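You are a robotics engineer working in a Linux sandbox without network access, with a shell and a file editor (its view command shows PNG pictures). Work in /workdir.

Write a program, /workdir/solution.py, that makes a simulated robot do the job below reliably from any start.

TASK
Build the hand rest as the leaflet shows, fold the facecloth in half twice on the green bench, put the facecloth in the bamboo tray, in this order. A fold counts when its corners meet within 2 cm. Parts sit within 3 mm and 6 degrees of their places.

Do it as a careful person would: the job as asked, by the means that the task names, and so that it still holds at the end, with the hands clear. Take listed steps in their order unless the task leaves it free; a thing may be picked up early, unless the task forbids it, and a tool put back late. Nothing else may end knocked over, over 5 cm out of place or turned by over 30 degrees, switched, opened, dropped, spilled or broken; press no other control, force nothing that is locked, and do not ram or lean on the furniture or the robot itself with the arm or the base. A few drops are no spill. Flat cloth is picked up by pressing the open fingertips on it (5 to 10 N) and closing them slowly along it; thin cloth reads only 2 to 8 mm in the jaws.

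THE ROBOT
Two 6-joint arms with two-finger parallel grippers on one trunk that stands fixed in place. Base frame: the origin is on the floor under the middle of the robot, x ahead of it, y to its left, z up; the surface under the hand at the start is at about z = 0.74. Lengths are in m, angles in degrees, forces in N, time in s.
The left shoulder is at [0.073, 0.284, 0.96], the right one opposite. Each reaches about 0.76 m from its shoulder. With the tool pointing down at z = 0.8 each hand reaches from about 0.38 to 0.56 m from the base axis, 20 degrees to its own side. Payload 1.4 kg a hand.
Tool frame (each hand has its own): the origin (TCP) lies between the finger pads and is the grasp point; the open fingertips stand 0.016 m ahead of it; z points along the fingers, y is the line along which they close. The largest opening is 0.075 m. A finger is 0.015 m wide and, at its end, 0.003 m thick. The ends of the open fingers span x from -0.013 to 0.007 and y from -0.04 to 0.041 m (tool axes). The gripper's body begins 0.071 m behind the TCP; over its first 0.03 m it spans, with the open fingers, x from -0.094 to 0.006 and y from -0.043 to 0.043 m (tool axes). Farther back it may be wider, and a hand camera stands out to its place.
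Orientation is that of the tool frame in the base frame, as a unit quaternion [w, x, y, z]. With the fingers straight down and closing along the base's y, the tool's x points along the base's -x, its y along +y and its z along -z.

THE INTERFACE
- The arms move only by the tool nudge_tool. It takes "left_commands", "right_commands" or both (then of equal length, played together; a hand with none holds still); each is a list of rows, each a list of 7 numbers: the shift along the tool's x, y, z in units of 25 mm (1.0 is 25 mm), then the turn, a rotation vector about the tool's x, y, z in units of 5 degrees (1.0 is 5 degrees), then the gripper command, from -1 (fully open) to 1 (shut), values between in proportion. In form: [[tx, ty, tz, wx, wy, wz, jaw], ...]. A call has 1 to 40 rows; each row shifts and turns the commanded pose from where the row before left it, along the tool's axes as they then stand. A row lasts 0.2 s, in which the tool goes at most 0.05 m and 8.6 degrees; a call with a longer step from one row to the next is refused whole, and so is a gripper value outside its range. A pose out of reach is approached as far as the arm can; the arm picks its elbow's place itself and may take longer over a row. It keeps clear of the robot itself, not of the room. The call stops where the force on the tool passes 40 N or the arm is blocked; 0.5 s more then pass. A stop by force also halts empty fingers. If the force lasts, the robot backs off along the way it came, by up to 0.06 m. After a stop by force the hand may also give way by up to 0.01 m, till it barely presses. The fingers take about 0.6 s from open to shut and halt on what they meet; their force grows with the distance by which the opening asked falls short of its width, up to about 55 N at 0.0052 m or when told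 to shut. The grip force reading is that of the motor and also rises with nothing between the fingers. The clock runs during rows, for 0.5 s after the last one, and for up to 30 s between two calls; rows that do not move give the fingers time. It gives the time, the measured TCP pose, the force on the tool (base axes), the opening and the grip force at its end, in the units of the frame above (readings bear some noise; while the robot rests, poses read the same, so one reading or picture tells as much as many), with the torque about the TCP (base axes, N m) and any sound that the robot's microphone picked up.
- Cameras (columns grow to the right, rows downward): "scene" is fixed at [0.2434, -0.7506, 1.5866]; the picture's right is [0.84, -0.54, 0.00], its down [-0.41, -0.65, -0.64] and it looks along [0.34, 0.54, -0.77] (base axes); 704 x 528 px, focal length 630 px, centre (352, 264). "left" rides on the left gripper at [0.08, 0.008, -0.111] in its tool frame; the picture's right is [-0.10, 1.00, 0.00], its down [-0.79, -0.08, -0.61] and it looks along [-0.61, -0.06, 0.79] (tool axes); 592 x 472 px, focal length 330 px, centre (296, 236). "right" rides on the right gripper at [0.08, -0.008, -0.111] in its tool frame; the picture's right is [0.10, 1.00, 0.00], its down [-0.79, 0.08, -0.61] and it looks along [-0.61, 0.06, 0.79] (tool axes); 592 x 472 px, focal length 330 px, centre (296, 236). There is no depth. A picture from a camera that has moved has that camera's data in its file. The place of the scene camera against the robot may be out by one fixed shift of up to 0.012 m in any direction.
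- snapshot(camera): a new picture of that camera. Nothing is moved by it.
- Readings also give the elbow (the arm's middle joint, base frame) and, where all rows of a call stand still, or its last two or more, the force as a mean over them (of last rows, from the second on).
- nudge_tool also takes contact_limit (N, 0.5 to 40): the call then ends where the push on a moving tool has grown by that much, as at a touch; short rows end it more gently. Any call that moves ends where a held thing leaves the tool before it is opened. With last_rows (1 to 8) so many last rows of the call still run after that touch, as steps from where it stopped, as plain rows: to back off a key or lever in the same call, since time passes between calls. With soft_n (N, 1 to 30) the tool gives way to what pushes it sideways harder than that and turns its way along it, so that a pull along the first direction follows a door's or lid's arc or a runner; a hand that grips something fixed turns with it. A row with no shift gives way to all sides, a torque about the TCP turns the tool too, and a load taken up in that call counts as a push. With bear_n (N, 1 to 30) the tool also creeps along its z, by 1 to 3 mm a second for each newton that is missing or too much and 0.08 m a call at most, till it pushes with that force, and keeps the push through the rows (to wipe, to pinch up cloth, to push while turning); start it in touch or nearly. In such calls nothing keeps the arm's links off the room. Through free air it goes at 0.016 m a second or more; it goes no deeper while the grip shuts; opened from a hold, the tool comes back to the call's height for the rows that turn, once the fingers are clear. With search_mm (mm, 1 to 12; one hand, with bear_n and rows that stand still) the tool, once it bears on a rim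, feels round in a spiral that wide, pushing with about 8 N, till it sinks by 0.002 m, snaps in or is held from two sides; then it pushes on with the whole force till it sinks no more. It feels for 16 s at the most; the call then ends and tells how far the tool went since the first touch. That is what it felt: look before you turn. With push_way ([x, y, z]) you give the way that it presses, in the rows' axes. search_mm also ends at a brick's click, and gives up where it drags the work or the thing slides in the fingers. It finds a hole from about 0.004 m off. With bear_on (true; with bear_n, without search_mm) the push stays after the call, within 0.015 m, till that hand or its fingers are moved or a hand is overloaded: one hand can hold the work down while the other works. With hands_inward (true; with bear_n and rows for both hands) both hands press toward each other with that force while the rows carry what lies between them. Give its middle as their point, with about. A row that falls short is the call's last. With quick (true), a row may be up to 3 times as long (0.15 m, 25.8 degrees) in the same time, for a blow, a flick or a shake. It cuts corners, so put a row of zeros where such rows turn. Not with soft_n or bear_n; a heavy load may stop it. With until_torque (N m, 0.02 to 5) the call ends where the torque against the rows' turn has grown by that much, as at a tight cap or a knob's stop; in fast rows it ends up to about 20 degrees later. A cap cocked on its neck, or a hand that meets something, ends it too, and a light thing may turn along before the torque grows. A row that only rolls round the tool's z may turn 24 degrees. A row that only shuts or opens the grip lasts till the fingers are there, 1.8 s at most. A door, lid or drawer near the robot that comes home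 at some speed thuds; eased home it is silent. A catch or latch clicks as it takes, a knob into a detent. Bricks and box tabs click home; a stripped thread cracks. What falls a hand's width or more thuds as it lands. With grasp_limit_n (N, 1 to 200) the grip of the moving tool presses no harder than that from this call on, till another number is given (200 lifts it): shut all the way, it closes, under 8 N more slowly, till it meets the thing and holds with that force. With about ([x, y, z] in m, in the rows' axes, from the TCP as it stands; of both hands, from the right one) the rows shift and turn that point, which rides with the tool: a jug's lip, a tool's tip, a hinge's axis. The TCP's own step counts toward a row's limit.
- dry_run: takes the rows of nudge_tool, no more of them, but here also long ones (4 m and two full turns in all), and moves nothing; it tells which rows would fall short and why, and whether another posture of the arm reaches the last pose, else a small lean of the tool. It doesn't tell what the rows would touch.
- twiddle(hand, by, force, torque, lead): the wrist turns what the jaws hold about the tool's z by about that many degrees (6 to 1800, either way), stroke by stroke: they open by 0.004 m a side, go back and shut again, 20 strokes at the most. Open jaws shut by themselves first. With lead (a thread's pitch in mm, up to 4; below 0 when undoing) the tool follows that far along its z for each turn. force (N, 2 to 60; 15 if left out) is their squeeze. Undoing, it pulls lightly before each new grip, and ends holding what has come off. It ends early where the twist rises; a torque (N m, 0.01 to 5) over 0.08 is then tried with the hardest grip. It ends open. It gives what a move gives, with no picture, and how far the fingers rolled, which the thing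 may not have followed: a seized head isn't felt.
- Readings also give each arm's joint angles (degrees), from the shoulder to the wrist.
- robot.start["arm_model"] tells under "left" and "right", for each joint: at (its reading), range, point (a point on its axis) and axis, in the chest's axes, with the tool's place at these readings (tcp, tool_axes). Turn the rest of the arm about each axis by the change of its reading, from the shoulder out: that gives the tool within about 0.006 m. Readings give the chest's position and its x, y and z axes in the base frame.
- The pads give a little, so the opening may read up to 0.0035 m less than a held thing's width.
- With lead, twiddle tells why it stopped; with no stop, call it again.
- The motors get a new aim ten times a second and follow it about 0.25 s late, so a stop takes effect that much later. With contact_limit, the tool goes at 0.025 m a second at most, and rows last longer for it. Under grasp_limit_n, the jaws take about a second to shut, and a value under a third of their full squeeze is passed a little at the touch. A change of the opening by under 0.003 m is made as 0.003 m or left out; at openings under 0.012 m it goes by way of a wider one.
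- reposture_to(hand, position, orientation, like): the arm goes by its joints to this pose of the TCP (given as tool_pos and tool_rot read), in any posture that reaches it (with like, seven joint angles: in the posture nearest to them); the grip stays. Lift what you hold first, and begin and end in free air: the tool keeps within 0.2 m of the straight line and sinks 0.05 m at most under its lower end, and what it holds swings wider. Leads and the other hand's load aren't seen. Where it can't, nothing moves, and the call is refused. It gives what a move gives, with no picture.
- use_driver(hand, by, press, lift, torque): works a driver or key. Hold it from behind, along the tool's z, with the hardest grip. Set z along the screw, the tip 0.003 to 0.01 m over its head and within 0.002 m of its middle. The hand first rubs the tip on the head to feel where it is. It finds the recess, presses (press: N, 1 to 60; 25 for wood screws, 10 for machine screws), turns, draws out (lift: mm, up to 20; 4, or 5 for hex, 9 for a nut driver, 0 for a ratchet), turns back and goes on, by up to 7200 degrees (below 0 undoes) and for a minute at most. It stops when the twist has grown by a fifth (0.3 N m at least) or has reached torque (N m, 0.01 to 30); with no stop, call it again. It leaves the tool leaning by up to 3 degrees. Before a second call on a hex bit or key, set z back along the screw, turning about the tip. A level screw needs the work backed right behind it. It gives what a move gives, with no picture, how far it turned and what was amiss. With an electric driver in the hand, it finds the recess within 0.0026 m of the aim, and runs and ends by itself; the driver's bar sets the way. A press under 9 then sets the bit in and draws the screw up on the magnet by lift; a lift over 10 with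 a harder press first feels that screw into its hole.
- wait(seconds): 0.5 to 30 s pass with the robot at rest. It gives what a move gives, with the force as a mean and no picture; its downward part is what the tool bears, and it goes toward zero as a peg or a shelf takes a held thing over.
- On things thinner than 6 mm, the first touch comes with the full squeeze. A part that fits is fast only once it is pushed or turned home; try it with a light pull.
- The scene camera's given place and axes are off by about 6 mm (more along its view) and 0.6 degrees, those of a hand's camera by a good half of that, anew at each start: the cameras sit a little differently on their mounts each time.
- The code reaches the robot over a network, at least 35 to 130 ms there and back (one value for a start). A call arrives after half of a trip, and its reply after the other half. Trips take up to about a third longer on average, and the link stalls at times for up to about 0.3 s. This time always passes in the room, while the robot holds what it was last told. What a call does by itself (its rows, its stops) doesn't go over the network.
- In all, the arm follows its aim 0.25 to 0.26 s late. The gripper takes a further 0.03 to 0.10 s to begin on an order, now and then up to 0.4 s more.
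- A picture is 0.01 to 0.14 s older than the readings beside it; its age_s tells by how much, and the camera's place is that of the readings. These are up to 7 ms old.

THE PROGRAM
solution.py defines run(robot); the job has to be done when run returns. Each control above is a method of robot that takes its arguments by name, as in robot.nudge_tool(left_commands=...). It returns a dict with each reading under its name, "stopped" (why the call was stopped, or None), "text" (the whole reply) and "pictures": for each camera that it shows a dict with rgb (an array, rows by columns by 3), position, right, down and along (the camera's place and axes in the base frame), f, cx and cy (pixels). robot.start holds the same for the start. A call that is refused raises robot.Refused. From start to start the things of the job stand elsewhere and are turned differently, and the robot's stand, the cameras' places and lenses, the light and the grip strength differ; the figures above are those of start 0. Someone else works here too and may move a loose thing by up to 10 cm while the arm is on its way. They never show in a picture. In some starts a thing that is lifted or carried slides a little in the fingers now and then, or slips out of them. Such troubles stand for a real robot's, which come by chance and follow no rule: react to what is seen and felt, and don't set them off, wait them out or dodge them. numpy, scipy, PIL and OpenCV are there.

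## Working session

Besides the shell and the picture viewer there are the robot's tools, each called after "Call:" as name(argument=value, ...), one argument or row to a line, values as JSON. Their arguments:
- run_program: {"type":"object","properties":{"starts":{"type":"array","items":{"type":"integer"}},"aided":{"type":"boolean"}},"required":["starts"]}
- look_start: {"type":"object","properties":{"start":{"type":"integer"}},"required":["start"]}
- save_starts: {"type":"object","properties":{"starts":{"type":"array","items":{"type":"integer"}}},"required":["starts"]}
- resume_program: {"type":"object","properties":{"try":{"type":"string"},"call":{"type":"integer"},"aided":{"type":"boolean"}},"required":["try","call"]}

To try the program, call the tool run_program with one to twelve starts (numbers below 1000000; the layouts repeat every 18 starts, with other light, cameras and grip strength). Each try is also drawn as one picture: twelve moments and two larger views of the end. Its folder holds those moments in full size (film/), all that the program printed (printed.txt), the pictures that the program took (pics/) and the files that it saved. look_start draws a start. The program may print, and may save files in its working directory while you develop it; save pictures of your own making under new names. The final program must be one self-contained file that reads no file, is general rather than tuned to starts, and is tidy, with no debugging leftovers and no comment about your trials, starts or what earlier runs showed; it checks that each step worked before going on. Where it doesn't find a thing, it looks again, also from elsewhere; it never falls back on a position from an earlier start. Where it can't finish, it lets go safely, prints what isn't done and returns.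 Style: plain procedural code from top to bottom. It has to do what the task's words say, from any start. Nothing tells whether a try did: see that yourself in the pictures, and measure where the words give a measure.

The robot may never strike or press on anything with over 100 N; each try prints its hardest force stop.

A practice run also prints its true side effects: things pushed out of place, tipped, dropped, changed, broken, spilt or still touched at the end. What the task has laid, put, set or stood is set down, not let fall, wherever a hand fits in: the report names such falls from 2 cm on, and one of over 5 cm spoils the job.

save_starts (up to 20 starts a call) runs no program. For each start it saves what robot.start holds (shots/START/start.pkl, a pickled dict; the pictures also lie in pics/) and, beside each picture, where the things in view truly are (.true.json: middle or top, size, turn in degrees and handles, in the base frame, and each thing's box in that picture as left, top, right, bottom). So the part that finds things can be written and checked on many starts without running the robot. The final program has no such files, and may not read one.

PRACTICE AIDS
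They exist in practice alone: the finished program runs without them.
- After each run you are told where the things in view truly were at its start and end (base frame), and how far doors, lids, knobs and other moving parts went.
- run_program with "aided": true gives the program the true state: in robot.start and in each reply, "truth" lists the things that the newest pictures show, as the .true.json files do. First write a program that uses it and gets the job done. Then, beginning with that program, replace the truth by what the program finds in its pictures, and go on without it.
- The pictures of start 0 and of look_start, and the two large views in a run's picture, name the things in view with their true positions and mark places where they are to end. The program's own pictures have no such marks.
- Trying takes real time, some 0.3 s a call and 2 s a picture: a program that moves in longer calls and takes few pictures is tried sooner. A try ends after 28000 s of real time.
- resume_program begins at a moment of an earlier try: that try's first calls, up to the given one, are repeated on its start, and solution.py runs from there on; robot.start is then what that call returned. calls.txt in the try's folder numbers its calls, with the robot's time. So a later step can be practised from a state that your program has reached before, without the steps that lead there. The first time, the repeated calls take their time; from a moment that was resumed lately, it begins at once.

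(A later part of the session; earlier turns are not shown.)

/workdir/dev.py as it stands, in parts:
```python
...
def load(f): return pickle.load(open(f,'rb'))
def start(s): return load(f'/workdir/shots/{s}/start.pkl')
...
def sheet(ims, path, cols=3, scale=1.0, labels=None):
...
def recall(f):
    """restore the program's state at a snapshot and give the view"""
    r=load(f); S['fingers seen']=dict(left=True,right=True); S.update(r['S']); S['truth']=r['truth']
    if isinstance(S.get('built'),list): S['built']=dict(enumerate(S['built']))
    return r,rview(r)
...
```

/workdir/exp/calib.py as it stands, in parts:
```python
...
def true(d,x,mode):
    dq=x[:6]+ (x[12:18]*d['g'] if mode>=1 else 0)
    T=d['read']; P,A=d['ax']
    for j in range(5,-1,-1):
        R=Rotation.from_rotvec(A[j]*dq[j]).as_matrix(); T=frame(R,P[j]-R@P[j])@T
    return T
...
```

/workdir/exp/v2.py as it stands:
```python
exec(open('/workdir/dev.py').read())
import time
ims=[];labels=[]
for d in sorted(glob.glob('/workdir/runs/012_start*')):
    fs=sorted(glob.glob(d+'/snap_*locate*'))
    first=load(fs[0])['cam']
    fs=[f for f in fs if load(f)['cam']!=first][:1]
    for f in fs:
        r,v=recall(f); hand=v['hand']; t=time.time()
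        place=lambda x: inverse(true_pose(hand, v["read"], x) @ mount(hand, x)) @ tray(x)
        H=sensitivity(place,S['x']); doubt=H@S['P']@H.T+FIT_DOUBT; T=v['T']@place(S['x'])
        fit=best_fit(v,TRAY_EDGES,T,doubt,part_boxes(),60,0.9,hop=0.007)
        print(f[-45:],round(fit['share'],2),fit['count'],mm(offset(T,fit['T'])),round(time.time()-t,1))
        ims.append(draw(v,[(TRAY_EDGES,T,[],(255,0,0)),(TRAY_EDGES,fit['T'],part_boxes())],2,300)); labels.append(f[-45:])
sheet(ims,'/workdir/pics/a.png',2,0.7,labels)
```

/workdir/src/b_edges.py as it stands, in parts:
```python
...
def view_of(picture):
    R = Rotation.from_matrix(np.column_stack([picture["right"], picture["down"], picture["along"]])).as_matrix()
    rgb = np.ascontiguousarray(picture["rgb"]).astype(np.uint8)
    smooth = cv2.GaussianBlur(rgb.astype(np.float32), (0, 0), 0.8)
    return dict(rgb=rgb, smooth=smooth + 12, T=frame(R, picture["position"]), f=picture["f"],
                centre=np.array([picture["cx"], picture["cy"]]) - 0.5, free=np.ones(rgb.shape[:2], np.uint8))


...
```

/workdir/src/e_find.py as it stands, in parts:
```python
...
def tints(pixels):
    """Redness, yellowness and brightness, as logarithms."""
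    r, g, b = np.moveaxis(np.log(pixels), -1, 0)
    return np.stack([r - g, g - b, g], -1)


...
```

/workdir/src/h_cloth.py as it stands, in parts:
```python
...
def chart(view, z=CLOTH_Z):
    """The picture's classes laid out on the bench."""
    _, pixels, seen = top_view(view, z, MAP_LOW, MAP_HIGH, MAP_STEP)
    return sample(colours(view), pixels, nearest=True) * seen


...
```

View /workdir/pics/a.png

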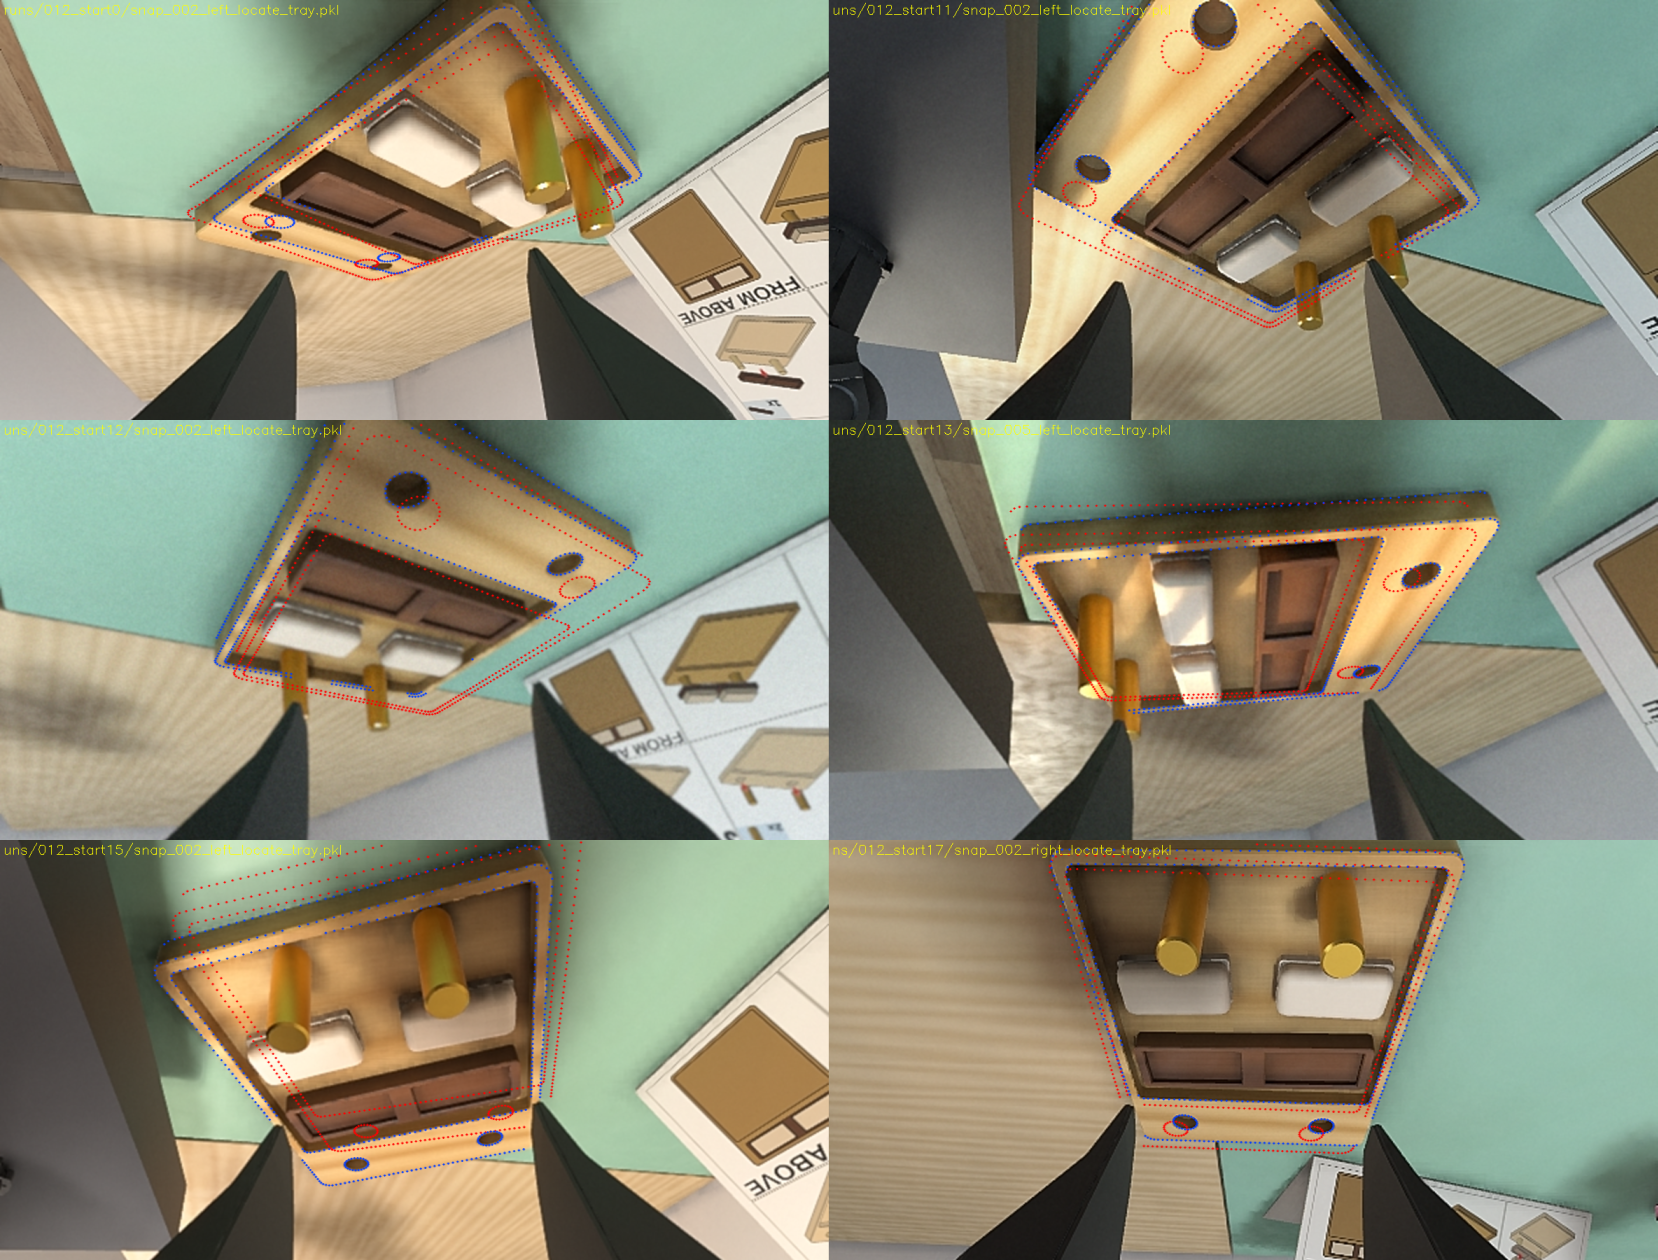

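```bash
cd /workdir && sed -i 's/part_boxes(),60,0.9/part_boxes(),200,0.9/' exp/v2.py && python3 exp/v2.py | head -3; cat > exp/v1.py <<'EOF'
exec(open('/workdir/dev.py').read())
PAL=np.array([[0,0,0],[110,90,60],[60,170,90],[255,80,160]],np.uint8)
ims=[]
for d in sorted(glob.glob(f'/workdir/runs/{sys.argv[1]}_start*'))[1:]:
    fs=sorted(glob.glob(d+'/snap_*survey*'))
    ims+=[load(f)['pic']['rgb'] for f in (fs[1],)]
    r,v=recall(sorted(glob.glob(d+'/snap_*'))[-1]); s=r['S']
    ims.append(cv2.resize(v['rgb'],(592,444)))
    im=PAL[s['bench']].copy(); im[s['distance']==0]=(255,255,0)
    if s['cloth']: im[s['cloth']['mask']>0]=PAL[3]
    im=im[::-1,::-1]; ims.append(np.ascontiguousarray(im)[:,:592])
    ims.append(np.ascontiguousarray(PAL[chart(v)][::-1,::-1])[:,:592])
sheet(ims,'/workdir/pics/a.png',4,0.6)
EOF
python3 exp/v1.py 012
```

```text
runs/012_start0/snap_002_left_locate_tray.pkl 0.64 405 [ -9.5  -7.7 -10.6   1.6  -0.9   5.7] 9.3
uns/012_start11/snap_002_left_locate_tray.pkl 0.89 397 [20.9 -1.1 -4.   1.2 -2.5 -2.5] 10.7
uns/012_start12/snap_002_left_locate_tray.pkl 0.86 400 [-15.1   3.5 -11.5   0.5   3.7  -1.7] 10.0
```

View /workdir/pics/a.png

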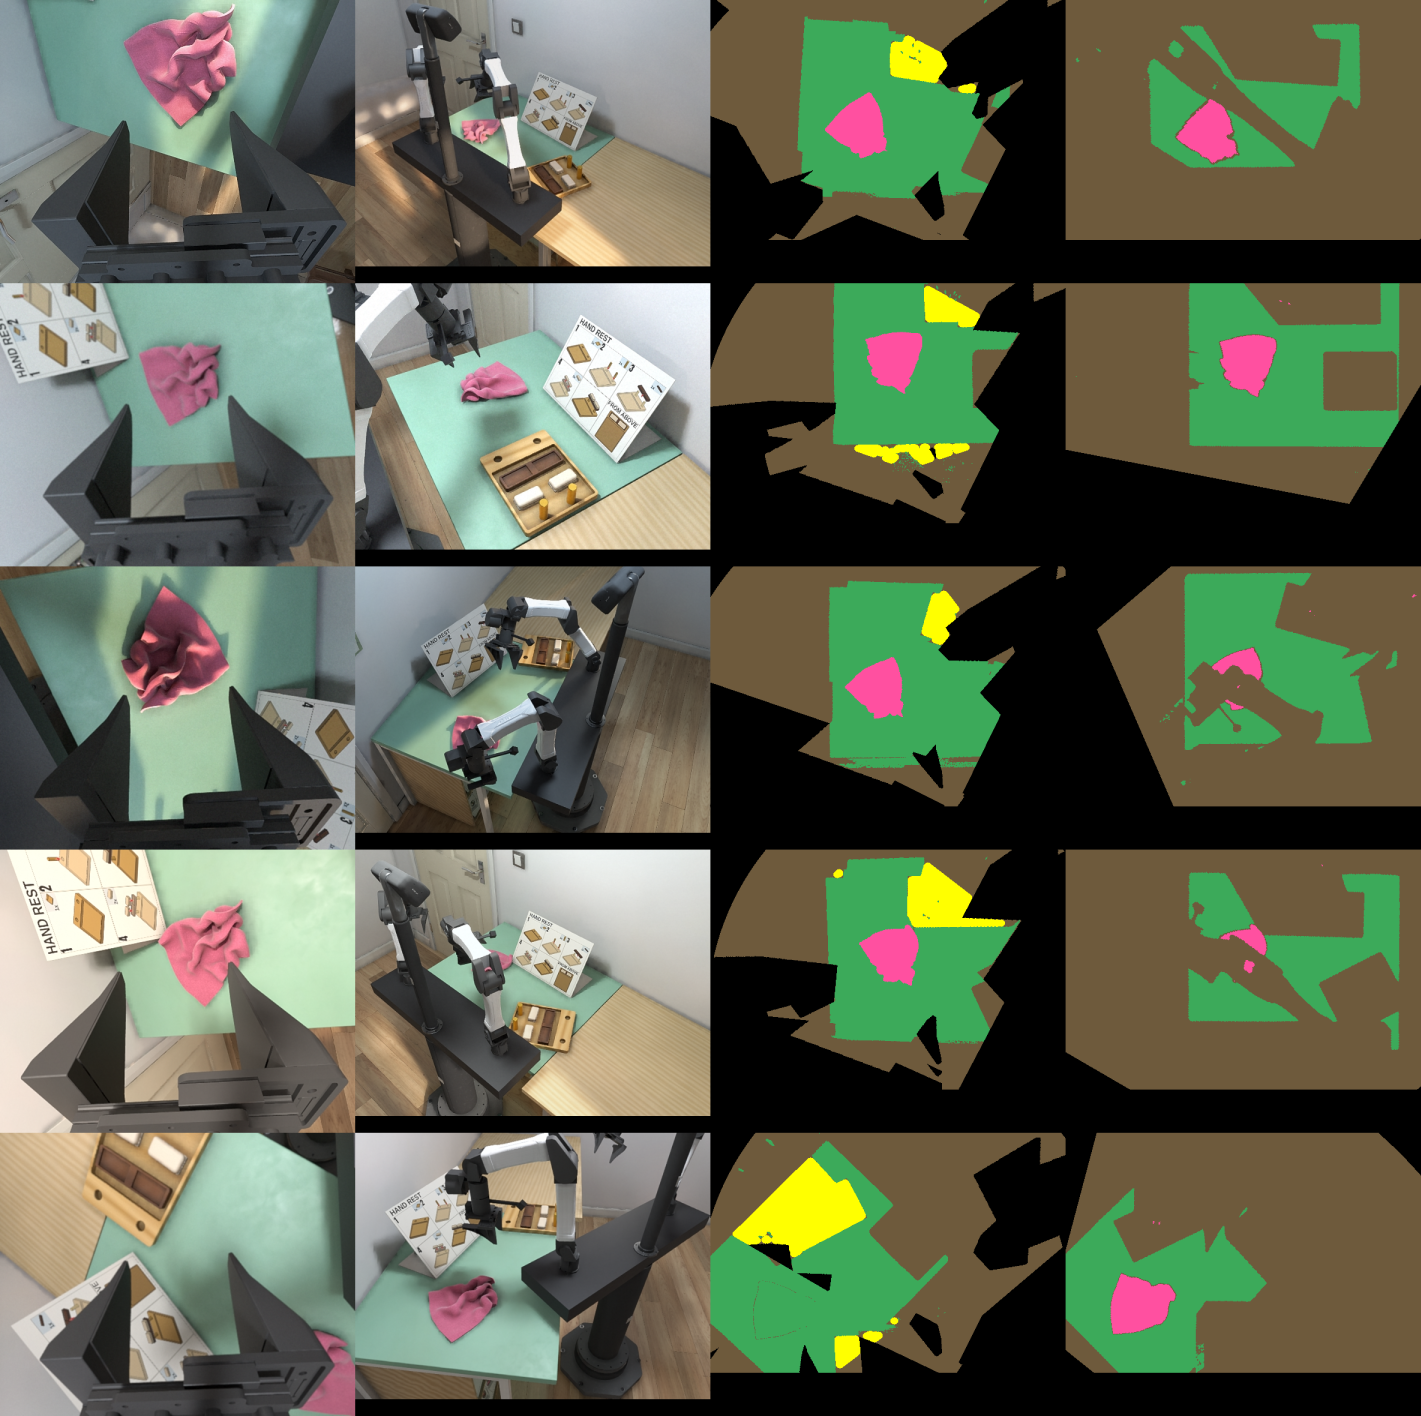

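```bash
cd /workdir && cat > exp/v3.py <<'EOF'
exec(open('/workdir/dev.py').read())
for s in range(18):
    st=start(s); out=[]
    for cam in ('left','right','scene'):
        v=view_of(st['pictures'][cam]); red,yellow,light=np.moveaxis(tints(v['smooth']),-1,0)
        g=(yellow-red); m=(red<-0.04)&(g>0.15)
        pk=(red>0.14)&(red-1.6*yellow>0.14)
        out.append((np.percentile(g[m],[2,20,50,90]).round(2).tolist() if m.sum()>500 else None, np.percentile((red-1.6*yellow)[pk],[5,50]).round(2).tolist() if pk.sum()>500 else None))
    print(s,out)
EOF
python3 exp/v3.py; python3 - <<'EOF'
import json,glob
for s in (0,5,17):
    for f in glob.glob(f'/workdir/shots/{s}/pics/*scene*.true.json')+glob.glob(f'/workdir/shots/{s}/*scene*.true.json'):
        j=json.load(open(f)); j=j if isinstance(j,list) else j.get('things',j)
        for t in j:
            if t['name'] in('facecloth',) or 'leaf' in t['name'] or 'goal' in t['name']: print(s,t)
EOF
```

```text
0 [([0.2, 0.31, 0.33, 0.35], [0.45, 0.77]), ([0.19, 0.31, 0.33, 0.35], [0.33, 0.73]), ([0.19, 0.33, 0.35, 0.37], [0.33, 0.75])]
1 [([0.3, 0.33, 0.34, 0.38], [0.45, 0.8]), ([0.31, 0.34, 0.35, 0.38], None), ([0.29, 0.35, 0.36, 0.38], [0.37, 0.69])]
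2 [([0.29, 0.32, 0.34, 0.36], [0.38, 0.73]), ([0.26, 0.3, 0.32, 0.34], None), ([0.25, 0.32, 0.34, 0.37], [0.4, 0.82])]
3 [([0.27, 0.35, 0.36, 0.4], [0.33, 0.74]), ([0.29, 0.32, 0.34, 0.36], [0.45, 0.76]), ([0.2, 0.34, 0.36, 0.39], [0.29, 0.74])]
4 [([0.26, 0.3, 0.32, 0.34], [0.52, 0.83]), ([0.24, 0.31, 0.33, 0.35], [0.43, 0.81]), ([0.2, 0.3, 0.33, 0.35], [0.32, 0.79])]
5 [([0.29, 0.32, 0.35, 0.37], [0.48, 0.77]), ([0.26, 0.29, 0.33, 0.36], None), ([0.25, 0.31, 0.34, 0.36], [0.27, 0.78])]
6 [([0.22, 0.31, 0.32, 0.35], [0.45, 0.8]), ([0.26, 0.29, 0.3, 0.32], None), ([0.2, 0.31, 0.32, 0.35], [0.47, 0.91])]
7 [([0.28, 0.32, 0.34, 0.37], [0.36, 0.75]), ([0.26, 0.32, 0.33, 0.35], [0.45, 0.76]), ([0.24, 0.29, 0.3, 0.33], [0.22, 0.75])]
8 [([0.31, 0.34, 0.36, 0.39], [0.27, 0.67]), ([0.27, 0.35, 0.37, 0.39], [0.29, 0.46]), ([0.26, 0.37, 0.38, 0.41], [0.18, 0.52])]
9 [([0.19, 0.3, 0.31, 0.34], [0.5, 0.82]), ([0.17, 0.37, 0.39, 0.42], None), ([0.19, 0.33, 0.35, 0.37], [0.33, 0.69])]
10 [([0.24, 0.31, 0.32, 0.34], [0.3, 0.77]), ([0.24, 0.29, 0.32, 0.34], [0.43, 0.82]), ([0.26, 0.34, 0.36, 0.39], [0.49, 0.83])]
11 [([0.27, 0.32, 0.35, 0.38], [0.38, 0.74]), ([0.2, 0.34, 0.36, 0.38], None), ([0.18, 0.31, 0.34, 0.37], [0.29, 0.67])]
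12 [([0.18, 0.33, 0.34, 0.36], [0.34, 0.69]), ([0.27, 0.31, 0.32, 0.34], None), ([0.23, 0.33, 0.34, 0.37], [0.45, 0.83])]
13 [([0.28, 0.33, 0.35, 0.38], [0.32, 0.74]), ([0.19, 0.34, 0.36, 0.39], None), ([0.2, 0.33, 0.35, 0.38], [0.4, 0.92])]
14 [([0.26, 0.31, 0.33, 0.37], [0.42, 0.82]), ([0.28, 0.32, 0.34, 0.36], [0.47, 0.74]), ([0.22, 0.3, 0.32, 0.35], [0.57, 0.94])]
15 [([0.26, 0.3, 0.32, 0.35], [0.36, 0.72]), ([0.27, 0.32, 0.34, 0.37], [0.25, 0.66]), ([0.19, 0.34, 0.36, 0.38], [0.22, 0.67])]
16 [([0.31, 0.33, 0.35, 0.39], [0.32, 0.71]), ([0.32, 0.36, 0.37, 0.4], [0.39, 0.72]), ([0.18, 0.31, 0.36, 0.43], [0.45, 0.8])]
17 [([0.25, 0.3, 0.31, 0.34], [0.33, 0.75]), ([0.22, 0.32, 0.35, 0.38], None), ([0.21, 0.3, 0.32, 0.35], [0.55, 0.91])]
0 {'name': 'facecloth', 'centre': [0.479, 0.193, 0.755], 'corners': [[0.363, 0.136, 0.752], [0.599, 0.103, 0.743], [0.561, 0.338, 0.746], [0.401, 0.26, 0.754]], 'top_z': 0.794, 'own_corners': [[0.428, 0.248, 0.743], [0.363, 0.136, 0.752], [0.596, 0.139, 0.743], [0.561, 0.338, 0.746]], 'lies_open': 0.48, 'box': [175, 118, 270, 181]}
5 {'name': 'facecloth', 'centre': [0.455, 0.301, 0.755], 'corners': [[0.335, 0.263, 0.753], [0.565, 0.198, 0.76], [0.562, 0.43, 0.746], [0.384, 0.377, 0.75]], 'top_z': 0.797, 'own_corners': [[0.412, 0.362, 0.743], [0.335, 0.263, 0.753], [0.56, 0.239, 0.743], [0.562, 0.43, 0.746]], 'lies_open': 0.49, 'box': [116, 159, 221, 235]}
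17 {'name': 'facecloth', 'centre': [0.235, 0.62, 0.755], 'corners': [[0.151, 0.554, 0.757], [0.253, 0.498, 0.769], [0.349, 0.717, 0.743], [0.114, 0.746, 0.745]], 'top_z': 0.797, 'own_corners': [[0.165, 0.575, 0.743], [0.246, 0.496, 0.753], [0.314, 0.724, 0.743], [0.114, 0.746, 0.745]], 'lies_open': 0.5, 'box': [145, 283, 282, 417]}
17 {'name': 'hand rest leaflet', 'centre': [0.592, 0.516, 0.873], 'size': [0.42, 0.193, 0.265], 'yaw': -63.0, 'tilt': 0, 'foot_top_z': [0.74, 1.005], 'box': [59, 66, 270, 291]}
```

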